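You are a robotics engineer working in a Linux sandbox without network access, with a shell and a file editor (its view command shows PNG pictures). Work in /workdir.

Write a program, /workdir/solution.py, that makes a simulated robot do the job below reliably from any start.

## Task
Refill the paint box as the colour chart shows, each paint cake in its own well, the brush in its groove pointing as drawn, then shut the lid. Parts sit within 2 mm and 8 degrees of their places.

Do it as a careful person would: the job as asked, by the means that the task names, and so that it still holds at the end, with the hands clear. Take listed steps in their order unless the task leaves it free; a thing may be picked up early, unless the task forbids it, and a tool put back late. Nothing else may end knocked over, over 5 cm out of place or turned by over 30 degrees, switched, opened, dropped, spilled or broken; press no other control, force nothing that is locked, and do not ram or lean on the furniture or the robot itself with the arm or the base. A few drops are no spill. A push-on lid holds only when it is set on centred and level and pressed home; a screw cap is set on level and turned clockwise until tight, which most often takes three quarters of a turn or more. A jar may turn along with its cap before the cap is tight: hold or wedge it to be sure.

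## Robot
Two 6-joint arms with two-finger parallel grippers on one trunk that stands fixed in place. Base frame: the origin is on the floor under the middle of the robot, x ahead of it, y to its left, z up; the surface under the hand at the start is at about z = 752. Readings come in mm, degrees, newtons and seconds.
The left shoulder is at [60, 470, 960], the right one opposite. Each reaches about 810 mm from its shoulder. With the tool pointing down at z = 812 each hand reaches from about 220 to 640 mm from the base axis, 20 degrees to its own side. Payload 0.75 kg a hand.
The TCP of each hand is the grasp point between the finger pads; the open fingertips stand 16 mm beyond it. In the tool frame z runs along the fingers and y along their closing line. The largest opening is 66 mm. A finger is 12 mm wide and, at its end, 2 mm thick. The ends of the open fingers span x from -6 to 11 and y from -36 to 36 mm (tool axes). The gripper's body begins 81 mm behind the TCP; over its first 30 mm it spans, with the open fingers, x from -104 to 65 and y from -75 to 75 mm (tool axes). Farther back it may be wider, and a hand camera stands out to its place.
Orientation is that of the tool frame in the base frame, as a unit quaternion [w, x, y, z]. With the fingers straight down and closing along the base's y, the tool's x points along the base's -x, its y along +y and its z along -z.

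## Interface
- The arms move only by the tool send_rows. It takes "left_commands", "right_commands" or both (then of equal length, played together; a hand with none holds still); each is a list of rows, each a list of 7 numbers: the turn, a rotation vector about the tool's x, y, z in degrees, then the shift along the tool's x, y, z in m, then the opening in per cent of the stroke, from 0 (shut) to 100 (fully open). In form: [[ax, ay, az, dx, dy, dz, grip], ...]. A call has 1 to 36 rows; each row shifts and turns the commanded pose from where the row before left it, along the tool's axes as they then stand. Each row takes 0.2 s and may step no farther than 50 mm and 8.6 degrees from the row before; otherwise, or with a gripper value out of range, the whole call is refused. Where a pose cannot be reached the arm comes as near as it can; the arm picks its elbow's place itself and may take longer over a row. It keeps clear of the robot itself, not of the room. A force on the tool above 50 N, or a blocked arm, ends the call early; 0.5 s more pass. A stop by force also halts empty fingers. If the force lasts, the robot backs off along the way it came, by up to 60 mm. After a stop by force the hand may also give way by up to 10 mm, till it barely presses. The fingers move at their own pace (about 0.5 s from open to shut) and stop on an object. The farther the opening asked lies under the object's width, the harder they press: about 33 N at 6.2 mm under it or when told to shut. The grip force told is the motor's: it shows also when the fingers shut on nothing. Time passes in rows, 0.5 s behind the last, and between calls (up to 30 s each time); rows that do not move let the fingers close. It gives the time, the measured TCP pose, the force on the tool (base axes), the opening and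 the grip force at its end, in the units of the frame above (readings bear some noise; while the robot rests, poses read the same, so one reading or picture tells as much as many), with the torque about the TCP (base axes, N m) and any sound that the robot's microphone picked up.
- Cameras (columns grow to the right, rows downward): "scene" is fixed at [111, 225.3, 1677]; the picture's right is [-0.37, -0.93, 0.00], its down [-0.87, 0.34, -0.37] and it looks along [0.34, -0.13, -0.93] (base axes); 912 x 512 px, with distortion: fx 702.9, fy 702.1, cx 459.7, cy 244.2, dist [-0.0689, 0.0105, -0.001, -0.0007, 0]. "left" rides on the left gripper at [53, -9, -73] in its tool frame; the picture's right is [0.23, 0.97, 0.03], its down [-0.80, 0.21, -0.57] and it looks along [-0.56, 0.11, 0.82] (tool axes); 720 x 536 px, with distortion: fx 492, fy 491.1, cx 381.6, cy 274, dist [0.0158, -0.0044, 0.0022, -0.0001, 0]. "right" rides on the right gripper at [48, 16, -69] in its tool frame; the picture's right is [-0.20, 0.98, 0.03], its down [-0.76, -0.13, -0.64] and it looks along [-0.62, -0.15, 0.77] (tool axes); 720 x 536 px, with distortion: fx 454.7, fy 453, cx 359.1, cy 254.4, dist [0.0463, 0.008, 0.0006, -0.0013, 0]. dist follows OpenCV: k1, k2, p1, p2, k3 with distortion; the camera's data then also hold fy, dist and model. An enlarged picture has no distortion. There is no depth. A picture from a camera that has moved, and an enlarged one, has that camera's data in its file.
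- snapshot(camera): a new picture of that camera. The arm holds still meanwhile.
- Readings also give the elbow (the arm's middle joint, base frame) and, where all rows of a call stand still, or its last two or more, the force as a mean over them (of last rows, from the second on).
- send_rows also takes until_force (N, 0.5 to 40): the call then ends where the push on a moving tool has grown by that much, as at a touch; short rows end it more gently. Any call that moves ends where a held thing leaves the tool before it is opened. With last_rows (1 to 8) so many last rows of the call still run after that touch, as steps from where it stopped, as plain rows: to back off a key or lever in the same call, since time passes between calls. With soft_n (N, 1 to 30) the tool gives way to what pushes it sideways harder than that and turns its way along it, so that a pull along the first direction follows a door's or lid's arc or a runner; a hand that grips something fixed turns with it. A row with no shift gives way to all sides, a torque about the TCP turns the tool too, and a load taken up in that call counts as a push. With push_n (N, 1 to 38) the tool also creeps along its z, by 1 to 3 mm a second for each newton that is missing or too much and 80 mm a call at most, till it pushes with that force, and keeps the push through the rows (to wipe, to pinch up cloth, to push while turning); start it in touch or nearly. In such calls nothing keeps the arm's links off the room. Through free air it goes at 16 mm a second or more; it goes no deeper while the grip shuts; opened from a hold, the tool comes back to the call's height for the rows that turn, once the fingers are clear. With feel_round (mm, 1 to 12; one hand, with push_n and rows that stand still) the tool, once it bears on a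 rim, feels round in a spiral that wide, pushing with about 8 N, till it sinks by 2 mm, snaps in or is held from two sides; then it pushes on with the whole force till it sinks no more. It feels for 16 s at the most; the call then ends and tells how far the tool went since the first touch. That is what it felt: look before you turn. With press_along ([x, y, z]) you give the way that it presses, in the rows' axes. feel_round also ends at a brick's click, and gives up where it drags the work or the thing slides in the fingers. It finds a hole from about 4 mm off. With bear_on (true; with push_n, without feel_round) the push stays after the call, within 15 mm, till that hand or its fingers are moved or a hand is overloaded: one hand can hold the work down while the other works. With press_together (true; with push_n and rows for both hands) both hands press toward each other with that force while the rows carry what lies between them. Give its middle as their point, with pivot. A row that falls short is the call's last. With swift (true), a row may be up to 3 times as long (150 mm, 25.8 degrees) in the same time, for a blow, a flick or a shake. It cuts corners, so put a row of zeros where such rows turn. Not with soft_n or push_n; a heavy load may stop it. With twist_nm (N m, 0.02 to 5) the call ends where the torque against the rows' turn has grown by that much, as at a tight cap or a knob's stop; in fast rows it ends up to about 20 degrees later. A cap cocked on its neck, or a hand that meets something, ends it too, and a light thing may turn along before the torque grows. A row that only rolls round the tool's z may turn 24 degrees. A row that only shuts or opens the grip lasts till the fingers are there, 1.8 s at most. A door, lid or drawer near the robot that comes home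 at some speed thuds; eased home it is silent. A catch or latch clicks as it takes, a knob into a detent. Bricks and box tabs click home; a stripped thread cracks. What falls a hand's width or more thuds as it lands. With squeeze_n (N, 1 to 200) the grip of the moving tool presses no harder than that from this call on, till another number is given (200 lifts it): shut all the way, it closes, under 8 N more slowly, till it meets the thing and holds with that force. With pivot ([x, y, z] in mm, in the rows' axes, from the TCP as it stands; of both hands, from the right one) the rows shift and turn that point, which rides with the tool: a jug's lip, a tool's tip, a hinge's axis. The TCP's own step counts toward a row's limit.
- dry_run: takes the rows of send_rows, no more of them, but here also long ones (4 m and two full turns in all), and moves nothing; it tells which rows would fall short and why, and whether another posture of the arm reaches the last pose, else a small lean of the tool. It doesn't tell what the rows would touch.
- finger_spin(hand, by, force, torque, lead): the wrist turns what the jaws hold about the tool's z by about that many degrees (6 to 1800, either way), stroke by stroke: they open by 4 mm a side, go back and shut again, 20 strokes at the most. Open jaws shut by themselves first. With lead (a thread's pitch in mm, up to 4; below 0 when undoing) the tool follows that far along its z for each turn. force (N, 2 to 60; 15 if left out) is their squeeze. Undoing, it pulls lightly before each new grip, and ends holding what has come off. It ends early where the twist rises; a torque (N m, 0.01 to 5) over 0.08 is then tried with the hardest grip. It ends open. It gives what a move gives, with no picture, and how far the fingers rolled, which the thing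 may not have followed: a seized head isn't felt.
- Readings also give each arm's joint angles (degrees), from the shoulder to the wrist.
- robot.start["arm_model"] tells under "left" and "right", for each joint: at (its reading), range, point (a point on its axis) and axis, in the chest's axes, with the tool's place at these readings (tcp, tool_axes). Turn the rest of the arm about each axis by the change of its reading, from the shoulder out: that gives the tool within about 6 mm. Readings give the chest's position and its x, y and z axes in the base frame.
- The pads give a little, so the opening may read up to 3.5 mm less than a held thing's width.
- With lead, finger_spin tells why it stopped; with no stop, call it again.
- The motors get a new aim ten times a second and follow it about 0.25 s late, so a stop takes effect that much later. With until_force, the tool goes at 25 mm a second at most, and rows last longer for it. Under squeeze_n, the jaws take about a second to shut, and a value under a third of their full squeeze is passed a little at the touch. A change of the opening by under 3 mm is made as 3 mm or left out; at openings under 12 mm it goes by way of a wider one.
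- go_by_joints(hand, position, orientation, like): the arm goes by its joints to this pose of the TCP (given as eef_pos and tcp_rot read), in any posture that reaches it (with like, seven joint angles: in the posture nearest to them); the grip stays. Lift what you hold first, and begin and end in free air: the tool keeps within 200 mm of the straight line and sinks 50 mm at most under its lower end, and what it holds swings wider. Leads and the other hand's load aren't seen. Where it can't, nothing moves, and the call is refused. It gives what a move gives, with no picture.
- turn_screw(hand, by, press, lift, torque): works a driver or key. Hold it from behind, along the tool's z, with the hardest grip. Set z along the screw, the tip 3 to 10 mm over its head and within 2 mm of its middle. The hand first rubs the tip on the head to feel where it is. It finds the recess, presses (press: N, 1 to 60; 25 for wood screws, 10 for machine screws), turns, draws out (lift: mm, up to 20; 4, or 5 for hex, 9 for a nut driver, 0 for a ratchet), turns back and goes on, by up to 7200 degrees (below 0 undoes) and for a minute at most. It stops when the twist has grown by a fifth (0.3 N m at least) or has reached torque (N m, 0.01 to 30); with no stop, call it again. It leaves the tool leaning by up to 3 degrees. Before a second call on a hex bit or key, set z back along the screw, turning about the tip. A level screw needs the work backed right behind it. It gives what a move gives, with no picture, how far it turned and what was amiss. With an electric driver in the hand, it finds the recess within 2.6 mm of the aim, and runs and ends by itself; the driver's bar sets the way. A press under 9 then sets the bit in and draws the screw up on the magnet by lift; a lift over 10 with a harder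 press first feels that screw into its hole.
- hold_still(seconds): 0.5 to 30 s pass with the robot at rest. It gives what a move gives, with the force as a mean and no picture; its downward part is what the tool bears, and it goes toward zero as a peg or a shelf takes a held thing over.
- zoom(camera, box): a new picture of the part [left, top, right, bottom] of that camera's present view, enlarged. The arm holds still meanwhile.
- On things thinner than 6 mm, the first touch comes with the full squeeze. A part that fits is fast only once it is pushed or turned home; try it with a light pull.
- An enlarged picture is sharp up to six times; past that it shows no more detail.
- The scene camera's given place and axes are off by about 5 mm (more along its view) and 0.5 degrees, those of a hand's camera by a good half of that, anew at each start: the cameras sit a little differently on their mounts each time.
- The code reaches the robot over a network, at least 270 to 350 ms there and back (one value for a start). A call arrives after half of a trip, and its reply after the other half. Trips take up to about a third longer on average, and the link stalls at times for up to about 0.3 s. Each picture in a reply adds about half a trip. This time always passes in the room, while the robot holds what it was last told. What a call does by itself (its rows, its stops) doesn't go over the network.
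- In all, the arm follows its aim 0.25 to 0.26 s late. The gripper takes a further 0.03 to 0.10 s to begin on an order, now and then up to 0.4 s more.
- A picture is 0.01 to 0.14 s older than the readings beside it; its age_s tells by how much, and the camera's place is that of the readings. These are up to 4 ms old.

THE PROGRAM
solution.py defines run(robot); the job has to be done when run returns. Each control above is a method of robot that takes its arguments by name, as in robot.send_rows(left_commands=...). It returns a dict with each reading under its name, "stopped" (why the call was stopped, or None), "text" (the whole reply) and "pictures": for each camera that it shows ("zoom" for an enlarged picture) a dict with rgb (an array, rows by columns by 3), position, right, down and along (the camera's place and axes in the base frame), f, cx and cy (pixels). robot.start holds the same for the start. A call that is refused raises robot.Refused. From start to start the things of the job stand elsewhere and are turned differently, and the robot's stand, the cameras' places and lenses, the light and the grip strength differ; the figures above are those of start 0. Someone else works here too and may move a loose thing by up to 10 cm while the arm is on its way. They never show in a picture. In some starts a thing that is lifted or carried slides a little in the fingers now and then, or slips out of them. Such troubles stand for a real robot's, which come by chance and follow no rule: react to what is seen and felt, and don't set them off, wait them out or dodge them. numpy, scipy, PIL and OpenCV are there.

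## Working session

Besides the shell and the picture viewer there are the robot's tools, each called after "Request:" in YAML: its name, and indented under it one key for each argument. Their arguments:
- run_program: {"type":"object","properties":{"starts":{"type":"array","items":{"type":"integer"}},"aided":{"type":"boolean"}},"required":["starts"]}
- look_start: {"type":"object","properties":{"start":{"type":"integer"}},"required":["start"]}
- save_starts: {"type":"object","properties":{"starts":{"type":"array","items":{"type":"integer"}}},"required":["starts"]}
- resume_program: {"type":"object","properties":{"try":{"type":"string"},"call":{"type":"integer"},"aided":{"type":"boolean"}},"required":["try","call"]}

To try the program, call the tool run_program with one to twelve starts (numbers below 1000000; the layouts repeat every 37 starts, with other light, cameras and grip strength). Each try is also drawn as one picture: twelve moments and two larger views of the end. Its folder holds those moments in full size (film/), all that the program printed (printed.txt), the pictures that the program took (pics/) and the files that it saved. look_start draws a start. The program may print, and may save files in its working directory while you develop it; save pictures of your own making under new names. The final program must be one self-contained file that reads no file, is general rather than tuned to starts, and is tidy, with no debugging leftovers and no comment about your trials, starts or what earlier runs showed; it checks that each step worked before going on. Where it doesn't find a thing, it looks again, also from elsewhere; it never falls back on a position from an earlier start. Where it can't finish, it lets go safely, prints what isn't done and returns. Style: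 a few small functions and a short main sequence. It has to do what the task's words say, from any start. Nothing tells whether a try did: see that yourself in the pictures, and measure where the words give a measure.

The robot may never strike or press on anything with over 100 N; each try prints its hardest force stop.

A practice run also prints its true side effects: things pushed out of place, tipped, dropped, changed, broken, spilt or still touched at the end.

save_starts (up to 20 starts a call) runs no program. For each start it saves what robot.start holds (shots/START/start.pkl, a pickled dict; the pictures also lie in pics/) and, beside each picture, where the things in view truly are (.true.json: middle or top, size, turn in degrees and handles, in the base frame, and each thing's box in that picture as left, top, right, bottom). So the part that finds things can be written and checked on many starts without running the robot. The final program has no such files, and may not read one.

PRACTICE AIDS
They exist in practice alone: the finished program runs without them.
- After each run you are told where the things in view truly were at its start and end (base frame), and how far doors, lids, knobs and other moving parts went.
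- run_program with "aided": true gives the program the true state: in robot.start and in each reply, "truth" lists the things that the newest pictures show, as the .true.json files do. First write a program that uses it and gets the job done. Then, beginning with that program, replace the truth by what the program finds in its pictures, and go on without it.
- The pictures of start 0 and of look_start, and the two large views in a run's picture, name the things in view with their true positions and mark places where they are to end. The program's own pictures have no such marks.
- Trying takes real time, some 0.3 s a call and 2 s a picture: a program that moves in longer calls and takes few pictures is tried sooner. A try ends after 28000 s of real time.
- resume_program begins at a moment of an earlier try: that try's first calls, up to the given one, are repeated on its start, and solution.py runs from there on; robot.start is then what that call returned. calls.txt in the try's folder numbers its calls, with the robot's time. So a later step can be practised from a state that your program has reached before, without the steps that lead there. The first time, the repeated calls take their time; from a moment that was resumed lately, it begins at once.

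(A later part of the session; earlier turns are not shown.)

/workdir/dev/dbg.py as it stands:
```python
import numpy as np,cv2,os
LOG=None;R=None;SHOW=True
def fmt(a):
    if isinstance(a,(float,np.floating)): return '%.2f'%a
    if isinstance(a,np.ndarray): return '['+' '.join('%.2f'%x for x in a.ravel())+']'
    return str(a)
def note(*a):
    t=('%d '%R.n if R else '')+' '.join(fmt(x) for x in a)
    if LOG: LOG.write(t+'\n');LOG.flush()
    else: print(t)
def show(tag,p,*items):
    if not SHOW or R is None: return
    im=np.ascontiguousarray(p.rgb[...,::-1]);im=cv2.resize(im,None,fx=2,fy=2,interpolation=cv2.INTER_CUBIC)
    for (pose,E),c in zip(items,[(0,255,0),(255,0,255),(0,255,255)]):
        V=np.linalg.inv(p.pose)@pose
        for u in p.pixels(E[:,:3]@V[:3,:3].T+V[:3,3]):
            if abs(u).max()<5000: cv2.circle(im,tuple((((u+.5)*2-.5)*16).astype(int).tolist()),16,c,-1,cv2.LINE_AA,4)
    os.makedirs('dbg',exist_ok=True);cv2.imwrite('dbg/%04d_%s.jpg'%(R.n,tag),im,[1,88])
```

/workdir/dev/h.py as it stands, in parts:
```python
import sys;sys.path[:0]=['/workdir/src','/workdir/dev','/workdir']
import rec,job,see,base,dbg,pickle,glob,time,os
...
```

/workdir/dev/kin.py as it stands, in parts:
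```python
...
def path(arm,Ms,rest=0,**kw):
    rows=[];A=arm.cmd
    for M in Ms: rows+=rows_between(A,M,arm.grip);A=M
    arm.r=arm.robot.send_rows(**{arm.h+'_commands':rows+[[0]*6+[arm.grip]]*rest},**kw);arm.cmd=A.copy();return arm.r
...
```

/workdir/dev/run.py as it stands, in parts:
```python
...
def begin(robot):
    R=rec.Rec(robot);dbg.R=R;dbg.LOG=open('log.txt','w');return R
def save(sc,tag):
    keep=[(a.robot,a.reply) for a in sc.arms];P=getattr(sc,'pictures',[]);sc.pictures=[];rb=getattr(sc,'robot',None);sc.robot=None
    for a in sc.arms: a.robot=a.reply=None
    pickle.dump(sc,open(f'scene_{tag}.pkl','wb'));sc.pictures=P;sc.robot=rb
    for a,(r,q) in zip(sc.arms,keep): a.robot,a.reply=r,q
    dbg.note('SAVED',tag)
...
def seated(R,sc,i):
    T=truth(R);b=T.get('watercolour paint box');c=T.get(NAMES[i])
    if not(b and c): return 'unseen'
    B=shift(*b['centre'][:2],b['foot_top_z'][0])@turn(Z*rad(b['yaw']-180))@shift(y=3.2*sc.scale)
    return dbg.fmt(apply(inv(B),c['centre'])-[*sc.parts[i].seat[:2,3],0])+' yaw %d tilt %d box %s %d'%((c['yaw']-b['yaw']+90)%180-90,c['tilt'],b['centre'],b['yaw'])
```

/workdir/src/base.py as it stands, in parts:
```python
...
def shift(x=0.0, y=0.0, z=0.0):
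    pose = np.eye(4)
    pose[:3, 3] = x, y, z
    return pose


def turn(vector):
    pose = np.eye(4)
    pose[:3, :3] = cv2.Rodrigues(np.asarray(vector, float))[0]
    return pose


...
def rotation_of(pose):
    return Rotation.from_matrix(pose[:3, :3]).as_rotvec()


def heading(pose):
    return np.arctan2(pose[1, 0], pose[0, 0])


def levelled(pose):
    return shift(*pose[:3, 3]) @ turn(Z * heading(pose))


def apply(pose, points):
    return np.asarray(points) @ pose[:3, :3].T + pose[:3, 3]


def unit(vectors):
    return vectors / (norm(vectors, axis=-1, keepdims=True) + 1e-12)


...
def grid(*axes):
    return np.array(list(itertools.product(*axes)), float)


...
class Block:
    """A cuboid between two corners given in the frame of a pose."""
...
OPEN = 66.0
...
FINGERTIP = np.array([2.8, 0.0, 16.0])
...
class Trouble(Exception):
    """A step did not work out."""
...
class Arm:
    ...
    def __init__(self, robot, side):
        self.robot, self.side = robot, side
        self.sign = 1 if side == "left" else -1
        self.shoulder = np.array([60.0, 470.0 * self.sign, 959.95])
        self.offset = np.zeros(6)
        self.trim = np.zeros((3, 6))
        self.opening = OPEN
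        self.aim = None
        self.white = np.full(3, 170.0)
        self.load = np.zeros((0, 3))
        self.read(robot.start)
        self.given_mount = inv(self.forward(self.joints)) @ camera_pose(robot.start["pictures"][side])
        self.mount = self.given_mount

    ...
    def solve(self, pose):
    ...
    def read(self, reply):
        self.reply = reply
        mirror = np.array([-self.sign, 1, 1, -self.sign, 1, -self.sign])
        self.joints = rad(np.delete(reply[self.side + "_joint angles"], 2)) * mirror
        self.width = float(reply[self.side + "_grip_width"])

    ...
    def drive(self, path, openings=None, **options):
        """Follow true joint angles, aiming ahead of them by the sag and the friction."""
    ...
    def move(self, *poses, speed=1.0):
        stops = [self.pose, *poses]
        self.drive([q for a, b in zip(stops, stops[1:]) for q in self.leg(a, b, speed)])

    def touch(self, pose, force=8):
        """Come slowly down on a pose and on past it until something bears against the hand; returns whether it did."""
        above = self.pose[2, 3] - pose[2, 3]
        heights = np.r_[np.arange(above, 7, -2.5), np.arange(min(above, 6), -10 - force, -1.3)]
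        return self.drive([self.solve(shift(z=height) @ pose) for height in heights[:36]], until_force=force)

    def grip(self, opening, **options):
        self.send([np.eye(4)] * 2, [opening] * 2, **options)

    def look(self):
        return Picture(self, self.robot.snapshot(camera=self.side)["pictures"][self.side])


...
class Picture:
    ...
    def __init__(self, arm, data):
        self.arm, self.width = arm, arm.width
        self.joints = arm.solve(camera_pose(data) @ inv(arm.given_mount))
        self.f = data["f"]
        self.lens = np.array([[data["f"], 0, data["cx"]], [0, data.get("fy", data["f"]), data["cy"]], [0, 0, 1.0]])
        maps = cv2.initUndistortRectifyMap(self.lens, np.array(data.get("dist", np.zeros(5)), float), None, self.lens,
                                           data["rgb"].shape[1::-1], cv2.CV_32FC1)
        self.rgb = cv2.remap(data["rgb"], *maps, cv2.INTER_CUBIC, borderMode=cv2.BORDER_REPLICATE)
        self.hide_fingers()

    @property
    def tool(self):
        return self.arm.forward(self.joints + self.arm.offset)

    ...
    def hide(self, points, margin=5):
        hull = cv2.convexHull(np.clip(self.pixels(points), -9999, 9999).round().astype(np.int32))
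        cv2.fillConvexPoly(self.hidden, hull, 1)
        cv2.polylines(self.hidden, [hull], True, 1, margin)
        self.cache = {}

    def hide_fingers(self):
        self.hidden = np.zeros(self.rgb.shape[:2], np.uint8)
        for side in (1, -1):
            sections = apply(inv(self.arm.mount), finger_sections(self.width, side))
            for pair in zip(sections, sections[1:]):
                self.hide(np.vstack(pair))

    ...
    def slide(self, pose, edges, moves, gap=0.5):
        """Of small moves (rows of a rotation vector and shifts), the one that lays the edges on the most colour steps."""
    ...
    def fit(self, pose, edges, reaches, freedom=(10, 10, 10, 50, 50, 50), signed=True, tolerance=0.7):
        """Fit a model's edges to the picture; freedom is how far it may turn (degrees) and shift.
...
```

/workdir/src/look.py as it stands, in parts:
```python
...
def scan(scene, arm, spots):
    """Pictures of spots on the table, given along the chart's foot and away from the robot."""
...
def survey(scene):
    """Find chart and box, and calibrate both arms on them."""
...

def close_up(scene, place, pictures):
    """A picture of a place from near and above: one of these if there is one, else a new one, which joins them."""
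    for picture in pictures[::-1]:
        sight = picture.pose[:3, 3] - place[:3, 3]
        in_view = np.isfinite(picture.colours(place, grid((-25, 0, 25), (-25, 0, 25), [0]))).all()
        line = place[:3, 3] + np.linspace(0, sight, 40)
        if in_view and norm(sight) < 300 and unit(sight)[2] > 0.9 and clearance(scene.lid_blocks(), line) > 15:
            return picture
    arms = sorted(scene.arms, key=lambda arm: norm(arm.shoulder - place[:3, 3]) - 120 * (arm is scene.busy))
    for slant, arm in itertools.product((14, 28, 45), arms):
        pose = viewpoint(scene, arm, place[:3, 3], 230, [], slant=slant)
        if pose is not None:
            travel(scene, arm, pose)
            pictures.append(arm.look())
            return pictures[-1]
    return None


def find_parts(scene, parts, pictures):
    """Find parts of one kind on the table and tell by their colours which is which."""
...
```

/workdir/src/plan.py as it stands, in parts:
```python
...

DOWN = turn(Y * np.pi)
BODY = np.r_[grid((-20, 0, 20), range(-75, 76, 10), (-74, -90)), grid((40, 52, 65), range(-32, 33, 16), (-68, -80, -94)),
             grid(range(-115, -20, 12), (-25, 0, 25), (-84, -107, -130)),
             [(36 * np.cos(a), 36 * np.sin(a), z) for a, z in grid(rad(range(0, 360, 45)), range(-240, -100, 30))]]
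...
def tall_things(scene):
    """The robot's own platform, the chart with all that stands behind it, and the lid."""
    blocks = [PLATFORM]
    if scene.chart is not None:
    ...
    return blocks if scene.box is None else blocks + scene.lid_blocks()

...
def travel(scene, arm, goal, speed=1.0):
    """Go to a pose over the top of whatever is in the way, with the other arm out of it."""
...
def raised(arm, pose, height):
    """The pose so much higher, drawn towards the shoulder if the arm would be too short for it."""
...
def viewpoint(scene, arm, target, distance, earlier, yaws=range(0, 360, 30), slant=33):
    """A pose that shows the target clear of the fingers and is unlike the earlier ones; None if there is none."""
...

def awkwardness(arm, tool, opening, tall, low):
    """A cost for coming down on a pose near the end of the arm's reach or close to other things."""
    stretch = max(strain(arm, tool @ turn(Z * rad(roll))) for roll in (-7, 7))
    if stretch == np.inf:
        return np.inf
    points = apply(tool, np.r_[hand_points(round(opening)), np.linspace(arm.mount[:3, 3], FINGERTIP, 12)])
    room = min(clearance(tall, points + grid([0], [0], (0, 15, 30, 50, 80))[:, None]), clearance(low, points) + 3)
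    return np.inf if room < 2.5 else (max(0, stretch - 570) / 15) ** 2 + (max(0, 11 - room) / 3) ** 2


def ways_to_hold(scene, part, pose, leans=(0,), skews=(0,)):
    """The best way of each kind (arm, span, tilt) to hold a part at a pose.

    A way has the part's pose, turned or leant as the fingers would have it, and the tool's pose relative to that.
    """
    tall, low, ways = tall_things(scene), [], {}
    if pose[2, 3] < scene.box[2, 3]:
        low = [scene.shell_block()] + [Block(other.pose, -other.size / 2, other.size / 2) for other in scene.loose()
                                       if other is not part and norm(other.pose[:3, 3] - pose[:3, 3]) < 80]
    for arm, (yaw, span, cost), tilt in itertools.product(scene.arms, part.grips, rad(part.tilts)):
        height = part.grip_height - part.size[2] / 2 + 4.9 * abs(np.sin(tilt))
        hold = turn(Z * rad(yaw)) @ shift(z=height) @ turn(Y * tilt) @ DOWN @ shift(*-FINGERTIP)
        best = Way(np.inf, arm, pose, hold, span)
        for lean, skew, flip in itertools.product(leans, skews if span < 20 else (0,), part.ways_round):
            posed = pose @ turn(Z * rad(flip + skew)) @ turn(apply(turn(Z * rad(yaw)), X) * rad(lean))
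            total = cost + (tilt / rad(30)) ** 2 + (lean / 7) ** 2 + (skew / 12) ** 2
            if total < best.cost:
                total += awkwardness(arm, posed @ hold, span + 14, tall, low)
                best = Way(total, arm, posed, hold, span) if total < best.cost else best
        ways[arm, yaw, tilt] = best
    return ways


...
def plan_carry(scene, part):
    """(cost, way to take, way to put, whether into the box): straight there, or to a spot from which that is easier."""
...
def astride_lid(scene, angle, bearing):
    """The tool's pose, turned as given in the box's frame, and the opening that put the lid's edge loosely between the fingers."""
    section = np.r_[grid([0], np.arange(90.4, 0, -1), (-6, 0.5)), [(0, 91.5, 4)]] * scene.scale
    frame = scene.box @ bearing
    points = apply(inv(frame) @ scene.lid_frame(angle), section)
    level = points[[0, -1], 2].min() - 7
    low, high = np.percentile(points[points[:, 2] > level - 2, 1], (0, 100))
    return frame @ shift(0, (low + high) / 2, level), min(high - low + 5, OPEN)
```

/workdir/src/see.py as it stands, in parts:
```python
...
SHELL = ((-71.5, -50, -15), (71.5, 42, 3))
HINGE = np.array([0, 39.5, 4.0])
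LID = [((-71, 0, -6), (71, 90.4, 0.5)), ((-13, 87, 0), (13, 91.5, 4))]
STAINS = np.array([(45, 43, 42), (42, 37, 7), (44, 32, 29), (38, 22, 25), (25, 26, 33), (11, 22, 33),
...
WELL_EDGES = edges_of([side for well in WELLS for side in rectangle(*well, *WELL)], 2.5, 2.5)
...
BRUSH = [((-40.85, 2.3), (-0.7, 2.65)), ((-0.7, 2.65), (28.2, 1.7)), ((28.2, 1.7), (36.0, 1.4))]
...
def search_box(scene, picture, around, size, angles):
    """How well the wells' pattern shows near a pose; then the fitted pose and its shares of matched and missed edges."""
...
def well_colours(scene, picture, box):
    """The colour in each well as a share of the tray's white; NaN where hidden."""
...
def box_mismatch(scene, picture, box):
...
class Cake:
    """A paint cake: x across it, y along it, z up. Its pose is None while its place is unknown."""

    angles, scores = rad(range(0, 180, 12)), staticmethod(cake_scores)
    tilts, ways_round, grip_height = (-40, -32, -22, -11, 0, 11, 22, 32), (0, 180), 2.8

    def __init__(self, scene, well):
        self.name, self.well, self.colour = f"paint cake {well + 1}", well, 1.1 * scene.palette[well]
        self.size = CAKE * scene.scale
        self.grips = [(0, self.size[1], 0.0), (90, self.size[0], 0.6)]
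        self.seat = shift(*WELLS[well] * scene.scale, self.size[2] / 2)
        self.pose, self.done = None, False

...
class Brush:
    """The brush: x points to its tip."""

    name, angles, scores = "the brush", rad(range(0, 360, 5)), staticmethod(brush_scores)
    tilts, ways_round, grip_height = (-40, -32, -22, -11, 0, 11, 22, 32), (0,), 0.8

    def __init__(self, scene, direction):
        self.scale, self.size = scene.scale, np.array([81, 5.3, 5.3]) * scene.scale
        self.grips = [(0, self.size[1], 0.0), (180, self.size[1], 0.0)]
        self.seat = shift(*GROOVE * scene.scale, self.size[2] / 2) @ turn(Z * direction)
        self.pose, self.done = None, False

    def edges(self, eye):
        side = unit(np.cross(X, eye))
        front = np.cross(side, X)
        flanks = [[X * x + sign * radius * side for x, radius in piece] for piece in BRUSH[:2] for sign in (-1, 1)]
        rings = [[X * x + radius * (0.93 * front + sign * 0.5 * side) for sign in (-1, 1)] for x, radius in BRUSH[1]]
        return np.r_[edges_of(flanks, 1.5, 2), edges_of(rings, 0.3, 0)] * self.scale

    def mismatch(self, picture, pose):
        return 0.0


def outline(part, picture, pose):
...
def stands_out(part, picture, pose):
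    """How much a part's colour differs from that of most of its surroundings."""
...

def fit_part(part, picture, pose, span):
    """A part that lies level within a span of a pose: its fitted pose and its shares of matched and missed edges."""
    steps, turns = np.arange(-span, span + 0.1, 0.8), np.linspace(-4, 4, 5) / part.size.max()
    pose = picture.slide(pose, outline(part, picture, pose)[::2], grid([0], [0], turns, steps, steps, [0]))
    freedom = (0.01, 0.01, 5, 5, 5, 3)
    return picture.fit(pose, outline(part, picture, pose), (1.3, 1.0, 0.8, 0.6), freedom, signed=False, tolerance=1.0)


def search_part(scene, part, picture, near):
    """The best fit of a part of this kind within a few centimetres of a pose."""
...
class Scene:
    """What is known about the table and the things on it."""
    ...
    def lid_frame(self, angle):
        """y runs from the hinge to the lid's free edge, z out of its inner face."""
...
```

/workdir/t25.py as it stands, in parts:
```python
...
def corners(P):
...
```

View /workdir/v/a.jpg

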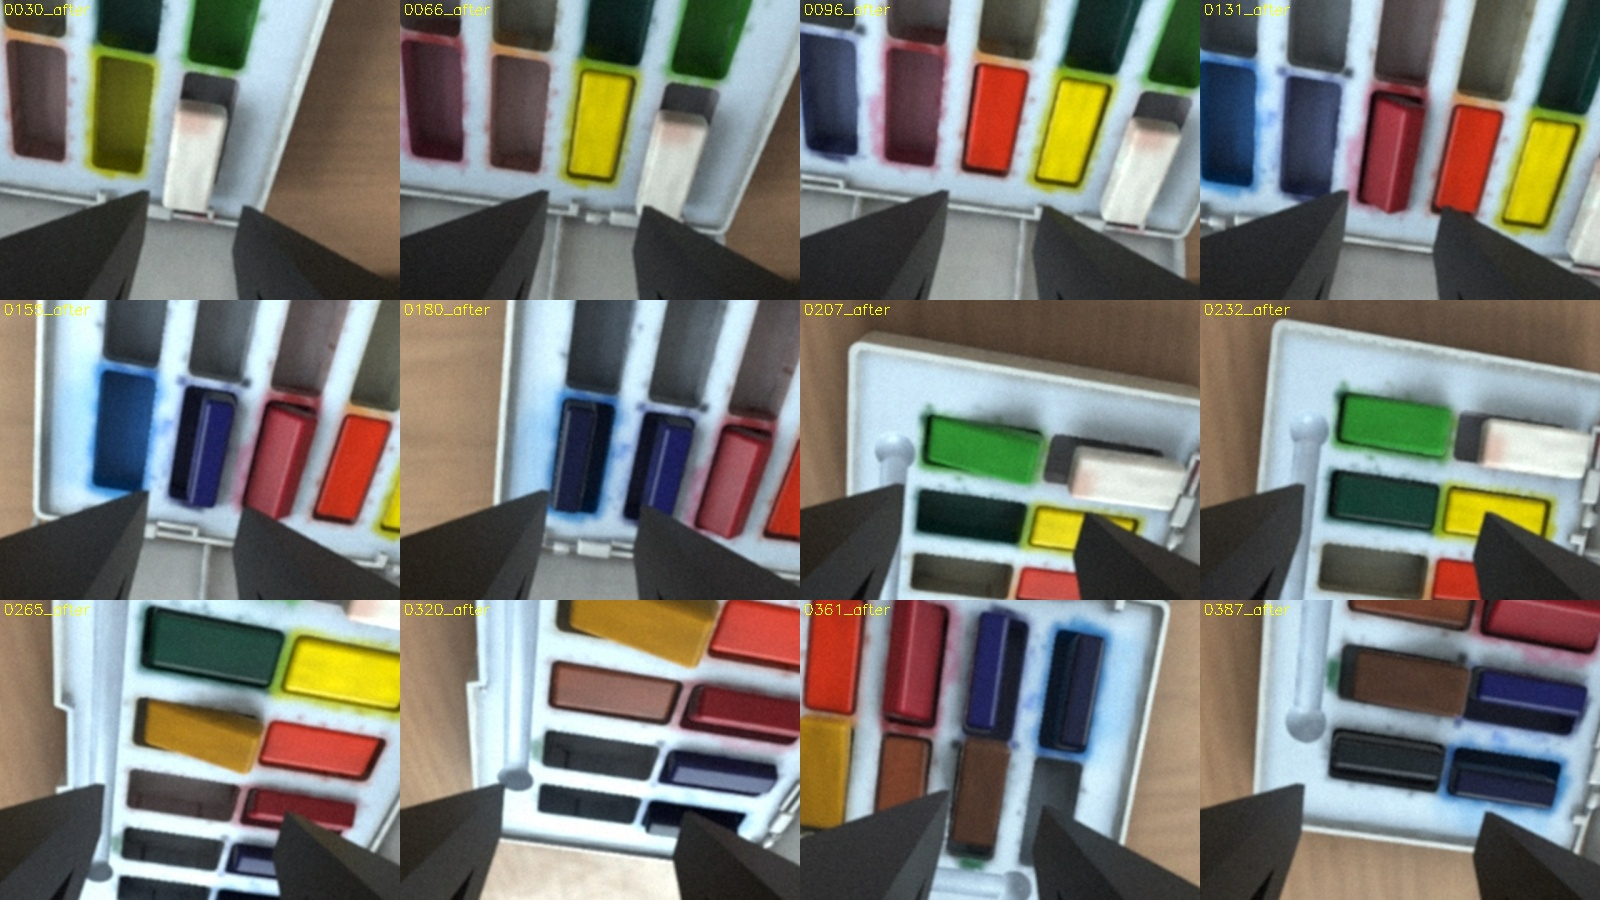

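```bash
cd /workdir && python - <<'E'
s=open('src/see.py').read()
s=s.replace("HINGE = np.array([0, 39.5, 4.0])","HINGE = np.array([0, 41.3, 2.3])").replace("LID = [((-71, 0, -6), (71, 90.4, 0.5)), ((-13, 87, 0), (13, 91.5, 4))]","LID = [((-71, 0, -6), (71, 90.4, 2)), ((-13, 87, 0), (13, 91.5, 6))]")
s=s.replace("tilts, ways_round, grip_height = (-40, -32, -22, -11, 0, 11, 22, 32), (0, 180), 2.8","ways_round, play = (0, 180), np.array([0.4, 0.6, 1.1])")
s=s.replace("tilts, ways_round, grip_height = (-40, -32, -22, -11, 0, 11, 22, 32), (0,), 0.8","ways_round, play = (0,), np.array([0.4, 0.6, 1.1])")
s=s.replace("self.grips = [(0, self.size[1], 0.0), (90, self.size[0], 0.6)]","self.grips = [(0, self.size[1]), (90, self.size[0])]")
s=s.replace("self.grips = [(0, self.size[1], 0.0), (180, self.size[1], 0.0)]","self.grips = [(0, self.size[1]), (180, self.size[1])]")
s=s.replace("def fit_part(part, picture, pose, span):","def fit_part(part, picture, pose, span, depth=1.0):").replace("freedom = (0.01, 0.01, 5, 5, 5, 3)","freedom = (0.01, 0.01, 5, 5, 5, depth)")
s=s.replace("for x, radius in BRUSH[1]]\n","for x, radius in BRUSH[1]]\n")
open('src/see.py','w').write(s)
s=open('src/base.py').read()
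s=s.replace("        self.aim = None\n        self.white","        self.aim = None\n        self.floor = 0.0\n        self.white")
open('src/base.py','w').write(s)
s=open('src/plan.py').read()
s=s.replace("DOWN = turn(Y * np.pi)\n","DOWN = turn(Y * np.pi)\nTILTS = rad([-40, -32, -22, -11, 0, 11, 22, 32])\n")
s=s.replace('''def awkwardness(''','''def standing(tilt):
    """The tool's pose when its fingertips stand on the origin, tilted about their closing line."""
    return shift(z=4.9 * abs(np.sin(tilt)) + 0.4) @ turn(Y * tilt) @ DOWN @ shift(*-FINGERTIP)


def awkwardness(''')
s=s.replace('''    for arm, (yaw, span, cost), tilt in itertools.product(scene.arms, part.grips, rad(part.tilts)):
        height = part.grip_height - part.size[2] / 2 + 4.9 * abs(np.sin(tilt))
        hold = turn(Z * rad(yaw)) @ shift(z=height) @ turn(Y * tilt) @ DOWN @ shift(*-FINGERTIP)
''','''    for arm, (yaw, span), tilt in itertools.product(scene.arms, part.grips, TILTS):
        hold = turn(Z * rad(yaw)) @ shift(z=-part.size[2] / 2) @ standing(tilt)
        cost = 0 if low or span < 20 else 3 * np.sin(tilt - rad(28)) ** 2
''')
s=s.replace("level = points[[0, -1], 2].min() - 7","level = points[[0, -1], 2].min() - 8").replace("(-6, 0.5)), [(0, 91.5, 4)]]","(-6, 1)), [(0, 91, 5)]]")
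s=s.replace('''    return frame @ shift(0, (low + high) / 2, level), min(high - low + 5, OPEN)
''','''    return frame @ shift(0, (low + high) / 2, level), min(high - low + 4, OPEN)


def plan_sweep(scene):
    """An arm, and the poses and openings with which it can guide the lid down."""
    options, others = [], tall_things(scene)[:-len(LID)]
    for along, lean, skew in itertools.product((0, -25, 25, -50, 50), (0, 15, 30, 42, -15), (0,)):
        bearing = shift(along) @ turn(X * rad(lean))
        angles = np.linspace(scene.lid, rad(24 - min(lean, 0)), 30)
        frames, openings = zip(*[astride_lid(scene, angle, bearing) for angle in angles])
        for arm, flip, tilt in itertools.product(scene.arms, (0, np.pi), TILTS):
            poses = [frame @ turn(Z * flip) @ standing(tilt) for frame in frames]
            cost = (along / 40) ** 2 + ((lean - 5) / 25) ** 2 + (tilt / rad(30)) ** 2
            if cost < min([option[0] for option in options], default=np.inf):
                cost += max(awkwardness(arm, poses[i], openings[i] + 20, others, []) for i in (0, 10, 20, 29))
                options.append((cost, arm, poses, list(openings)))
    return min(options, key=lambda option: option[0])


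def plan_press(scene):
    """An arm and the pose in which its fingertips stand on the shut lid, by the catch."""
    top, others = scene.lid_frame(0) @ shift(*np.array([0, 82, -5.7]) * scene.scale), tall_things(scene)[:-len(LID)]
    options = []
    for arm, yaw, tilt in itertools.product(scene.arms, rad(range(0, 360, 15)), TILTS):
        pose = shift(*top[:3, 3]) @ turn(Z * yaw) @ standing(tilt)
        options.append(((tilt / rad(20)) ** 2 + awkwardness(arm, pose, 0, others, []), arm, pose))
    return min(options, key=lambda option: option[0])
''')
s=s.replace("for along, lean, skew in itertools.product((0, -25, 25, -50, 50), (0, 15, 30, 42, -15), (0,)):","for along, lean in itertools.product((0, -25, 25, -50, 50), (0, 15, 30, 42, -15)):")
open('src/plan.py','w').write(s)
s=open('src/look.py').read()
s+='''

def search(scene, parts):
    """Look for parts of one kind: round where they were last, then all over the table."""
    ground = inv(levelled(scene.chart))
    near = [apply(ground, part.last_seen)[:2] for part in parts if part.last_seen is not None]
    for spots in ([np.clip(spot + (side, 0), (-300, -250), (330, -130)) for spot in near for side in (-50, 50)],
                  grid((330, 190, 50, -90, -230), (-120, -250))):
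        missing, pictures = [part for part in parts if part.pose is None], []
        for spot in spots if missing else []:
            place = apply(levelled(scene.chart), (*spot, 0))
            pictures += scan(scene, nearest_arm(scene, place), [spot])
        if pictures:
            find_parts(scene, missing, pictures)
'''
s=s.replace('''    arms = sorted(scene.arms, key=lambda arm: norm(arm.shoulder - place[:3, 3]) - 120 * (arm is scene.busy))
    for slant, arm in itertools.product((14, 28, 45), arms):''','''    for slant, arm in itertools.product((14, 28, 45), [nearest_arm(scene, place[:3, 3])] + scene.arms):''')
s=s.replace('''def close_up(''','''def nearest_arm(scene, point):
    return min(scene.arms, key=lambda arm: norm(arm.shoulder - point) - 120 * (arm is scene.busy))


def follow_box(scene, picture):
    """Bring the box's pose up to date; returns whether the picture shows it."""
    box, matched, missed = picture.fit(scene.box, WELL_EDGES * scene.scale, (4, 2, 1, 0.6), (1, 1, 5, 20, 20, 20))
    mismatch = box_mismatch(scene, picture, box)
    note("  box", error_of(inv(scene.box) @ box), matched, missed, mismatch)
    if matched < 0.2 or missed > 0.7 * matched or mismatch > 0.2:
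        mismatch, box, matched, missed = search_box(scene, picture, levelled(scene.box), (400, 360), range(-40, 41, 8))
        note("  BOX SEARCH", error_of(inv(scene.box) @ box), matched, missed, mismatch)
        if matched < 0.3 or missed > 0.7 * matched or mismatch > 0.2:
            return False
    scene.box = box
    return True


def find_box(scene, arm):
    earlier = []
    for distance in (260, 340, 340, 400):
        pose = viewpoint(scene, arm, scene.box[:3, 3], distance, earlier, slant=40)
        if pose is not None:
            travel(scene, arm, pose)
            earlier.append(pose)
            if follow_box(scene, arm.look()):
                return
    raise Trouble("the paint box was not found")


def close_up(''')
open('src/look.py','w').write(s)
s=open('src/see.py').read()
s=s.replace("self.pose, self.done = None, False","self.pose, self.last_seen, self.done = None, None, False")
open('src/see.py','w').write(s)
s=open('src/base.py').read()
s=s.replace('''def heading(''','''def error_of(pose):
    """Three shifts and three turns in degrees."""
    return np.r_[pose[:3, 3], np.degrees(rotation_of(pose))]


def heading(''')
s=s.replace('''        self.hide_fingers()

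    @property''','''        self.hide_fingers()
        if len(arm.load):
            self.hide(apply(inv(arm.mount), arm.load))

    @property''')
open('src/base.py','w').write(s)
E
cat > src/job.py <<'E'
from look import *

# ---------------------------------------------------------------- handling

HOVER = 110
SQUEEZE = 15
DROP = 1.6


class Lost(Trouble):
    """A part is not where it was thought to be."""


def settle(arm, goal, frame, play):
    """Move to a pose, and again while a frame that rides with the tool is off by more than the play."""
    for _ in range(7):
        arm.move(goal, speed=0.4)
        miss = error_of(inv(goal @ frame) @ arm.pose @ frame)
        note("   settle", miss)
        if (abs(miss[:3]) < play).all():
            return


def track(scene, part, picture, span, depth):
    """Bring a lying part's pose up to date."""
    part.pose[2, 3] = scene.table + picture.arm.floor + part.size[2] / 2
    pose, matched, missed = search_part(scene, part, picture, part.pose) if span > 11 else fit_part(part, picture, part.pose, span, depth)
    pose = min((pose @ turn(Z * rad(flip)) for flip in part.ways_round), key=lambda other: norm(other - part.pose))
    note("  track", error_of(inv(part.pose) @ pose)[[0, 1, 2, 5]], matched, missed, part.mismatch(picture, pose), stands_out(part, picture, pose))
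    show("track", picture, (pose, outline(part, picture, pose)))
    if matched < 0.35 or not stands_out(part, picture, pose) > 0.06:
        raise Lost(f"{part.name} is not where it was")
    part.pose = pose


def take(scene, part, way):
    """Pick a part up with the fingertips down on the table; returns its pose in the tool's frame."""
    arm, grasp = way.arm, inv(part.pose) @ way.pose @ way.hold
    arm.opening = np.ptp(Block(inv(grasp), -part.size / 2, part.size / 2).corners[:, 1]) + 14 if way.span > 8 else 24
    travel(scene, arm, raised(arm, part.pose @ grasp, HOVER))
    track(scene, part, arm.look(), 25, 1)
    for _ in range(3):
        arm.move(raised(arm, part.pose @ grasp, 15), speed=0.6)
        track(scene, part, arm.look(), 5, 0.3)
        touched = arm.touch(part.pose @ grasp)
        felt = (arm.pose @ inv(grasp))[2, 3] - part.size[2] / 2 - scene.table
        note("  felt", touched, felt, arm.floor, error_of(inv(part.pose) @ arm.pose @ inv(grasp)))
        if touched and felt < arm.floor + 3.5:
            break
    else:
        raise Lost(f"the fingers did not get down beside {part.name}")
    arm.floor = felt
    picture = arm.look()
    track(scene, part, picture, 3, 0.1)
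    held = shift(*(inv(picture.tool) @ part.pose - inv(way.hold))[:3, 3] * [1, 0, 1]) @ inv(way.hold)
    arm.grip(0, squeeze_n=SQUEEZE)
    note("  shut", arm.width, way.span, error_of(way.hold @ held)[:3])
    if abs(arm.width - way.span) > 2:
        raise Lost(f"{part.name} was not gripped")
    arm.load = Block(held, -part.size / 2, part.size / 2).corners
    arm.move(raised(arm, arm.pose, 40), speed=0.5)
    return in_hand(part, arm.look(), held)


def in_hand(part, picture, held):
    """Where a part sits between the fingers."""
    picture = copy.copy(picture)
    picture.hide_fingers()
    frame = shift(*held[:3, 3])
    relative = inv(frame) @ held
    edges = outline(part, picture, picture.tool @ held)
    edges = np.c_[apply(relative, edges[:, :3]), apply(relative, edges[:, 3:])]
    slid = picture.slide(picture.tool @ frame, edges, grid([0], [0], [0], np.arange(-6, 6.1, 0.4), [0], [0]))
    pose, matched, missed = picture.fit(slid, edges, (1.0, 0.8, 0.6), (0.3, 0.3, 1, 1, 0.5, 0.1), signed=False, tolerance=1.0)
    new = inv(picture.tool) @ pose @ relative
    note("  held", error_of(inv(picture.tool @ frame) @ pose), matched, missed, picture.width)
    show("held", picture, (pose, edges), (picture.tool @ frame, edges[::3]))
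    return new


def insert(scene, part, way, held):
    """Hold a part just over its place until the camera shows it there, and let go."""
    arm, seat = way.arm, inv(scene.box) @ way.pose
    seat = shift(z=DROP - Block(seat, -part.size / 2, part.size / 2).corners[:, 2].min()) @ seat
    upright = held @ inv(turn(rotation_of(seat)))
    travel(scene, arm, raised(arm, scene.box @ seat @ inv(held), HOVER))
    for attempt in range(10):
        picture, before = arm.look(), scene.box
        if not follow_box(scene, picture) or norm((scene.box - before)[:3, 3]) > 12:
            raise Trouble("the paint box has moved")
        in_hand(part, picture, held)
        miss = error_of(inv(scene.box @ shift(*seat[:3, 3])) @ picture.tool @ upright)
        note("  miss", miss)
        if (abs(miss[[0, 1, 2, 5]]) < np.r_[part.play, 1.2] * 1.05 ** attempt).all():
            break
        if attempt:
            settle(arm, scene.box @ seat @ inv(held), upright, 0.85 * part.play)
        else:
            arm.move(raised(arm, scene.box @ seat @ inv(held), 9), speed=0.6)
    else:
        raise Trouble(f"{part.name} could not be lined up")
    arm.grip(max(arm.width + 5, 12.5))
    arm.load = np.zeros((0, 3))
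    part.done = True
    if isinstance(part, Cake):
        scene.well_colours[part.well] = 0.9 * part.colour
    arm.move(raised(arm, arm.pose, 35), speed=0.5)
    show("after", arm.look())


def put_down(scene, part, way, held):
    arm, goal = way.arm, shift(z=way.arm.floor) @ way.pose @ inv(held)
    travel(scene, arm, raised(arm, goal, 30))
    arm.touch(goal)
    part.pose = levelled(arm.pose @ held)
    arm.grip(arm.width + 12)
    arm.load = np.zeros((0, 3))
    arm.move(raised(arm, arm.pose, 30), speed=0.6)


def carry(scene, part):
    cost, taking, putting, home = plan_carry(scene, part)
    note("CARRY", part.name, cost, taking.arm.side, taking.span, np.degrees(np.arcsin((taking.pose @ taking.hold)[2, 0])), home)
    if cost == np.inf:
        raise Trouble(f"{part.name} cannot be reached")
    part.last_seen = part.pose[:3, 3].copy()
    held = take(scene, part, taking)
    (insert if home else put_down)(scene, part, putting, held)


def shut_lid(scene):
    find_box(scene, nearest_arm(scene, scene.box[:3, 3]))
    cost, arm, poses, openings = plan_sweep(scene)
    note("SWEEP", cost)
    if cost == np.inf:
        raise Trouble("the lid cannot be reached")
    arm.opening = min(openings[0] + 20, OPEN)
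    travel(scene, arm, raised(arm, poses[0], 45))
    arm.move(poses[0], speed=0.4)
    arm.drive([arm.solve(pose) for pose in poses], openings)
    away = (poses[-1] - poses[0])[:3, 3] * [1, 1, 0]
    arm.move(shift(*8 * unit(away) + 25 * Z) @ arm.pose, speed=0.2)
    scene.lid = 0.0
    cost, arm, pose = plan_press(scene)
    note("PRESS", cost)
    arm.opening = 0
    travel(scene, arm, raised(arm, pose, 30))
    for force in (10, 20, 30, 38):
        arm.touch(pose, force)
        note("  pressed", force, arm.reply.get("heard"), (arm.pose - pose)[:3, 3])
        if "click" in str(arm.reply.get("heard")):
            break
    arm.move(raised(arm, arm.pose, 60), speed=0.5)
E
cat >> dev/run.py <<'E'
def start_no(): return int(os.getcwd().split('start')[-1])
def oblique(sc):
    arm=nearest_arm(sc,sc.box[:3,3]);arm.opening=66;earlier=[]
    for d in (170,170,170,170):
        pose=viewpoint(sc,arm,sc.box[:3,3],d,earlier,slant=50)
        if pose is not None: travel(sc,arm,pose);earlier.append(pose);p=arm.look();follow_box(sc,p);show('check',p)
E
cat > solution.py <<'E'
import sys;sys.path[:0]=['/workdir/src','/workdir/dev']
from run import *
def run(robot):
    R=begin(robot);t0=time.time();sc=Scene(R);survey(sc)
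    find_parts(sc,sc.parts[12:],sc.pictures);find_parts(sc,sc.parts[:12],sc.pictures);R.hold_still(seconds=.5);save(sc,'found')
    tries=collections.Counter()
    for group in (sc.parts[:12],sc.parts[12:]):
      while True:
        todo=[p for p in group if not p.done and tries[p]<4]
        if not todo: break
        lost=[p for p in todo if p.pose is None]
        if lost:
            tries.update(lost);search(sc,lost);continue
        part=min(todo,key=lambda p:norm((p.pose-sc.box)[:3,3]));tries[part]+=1
        try:
            carry(sc,part)
            if part.done: note('RESULT',part.name,seated(R,sc,sc.parts.index(part)))
        except Trouble as e:
            note('TROUBLE',part.name,e);print(R.n,part.name,str(e)[:150]);arm=sc.busy;show('trouble',arm.look())
            if 'reached' in str(e): tries[part]=9;continue
            if 'box has' in str(e): return
            part.last_seen=arm.pose[:3,3];part.pose=None;arm.load=np.zeros((0,3));arm.grip(45);arm.move(raised(arm,arm.pose,30))
    oblique(sc);R.hold_still(seconds=.5);save(sc,'full')
    try: shut_lid(sc)
    except Trouble as e: print(e)
    print(time.time()-t0)
E
```

```text
(no output)
```

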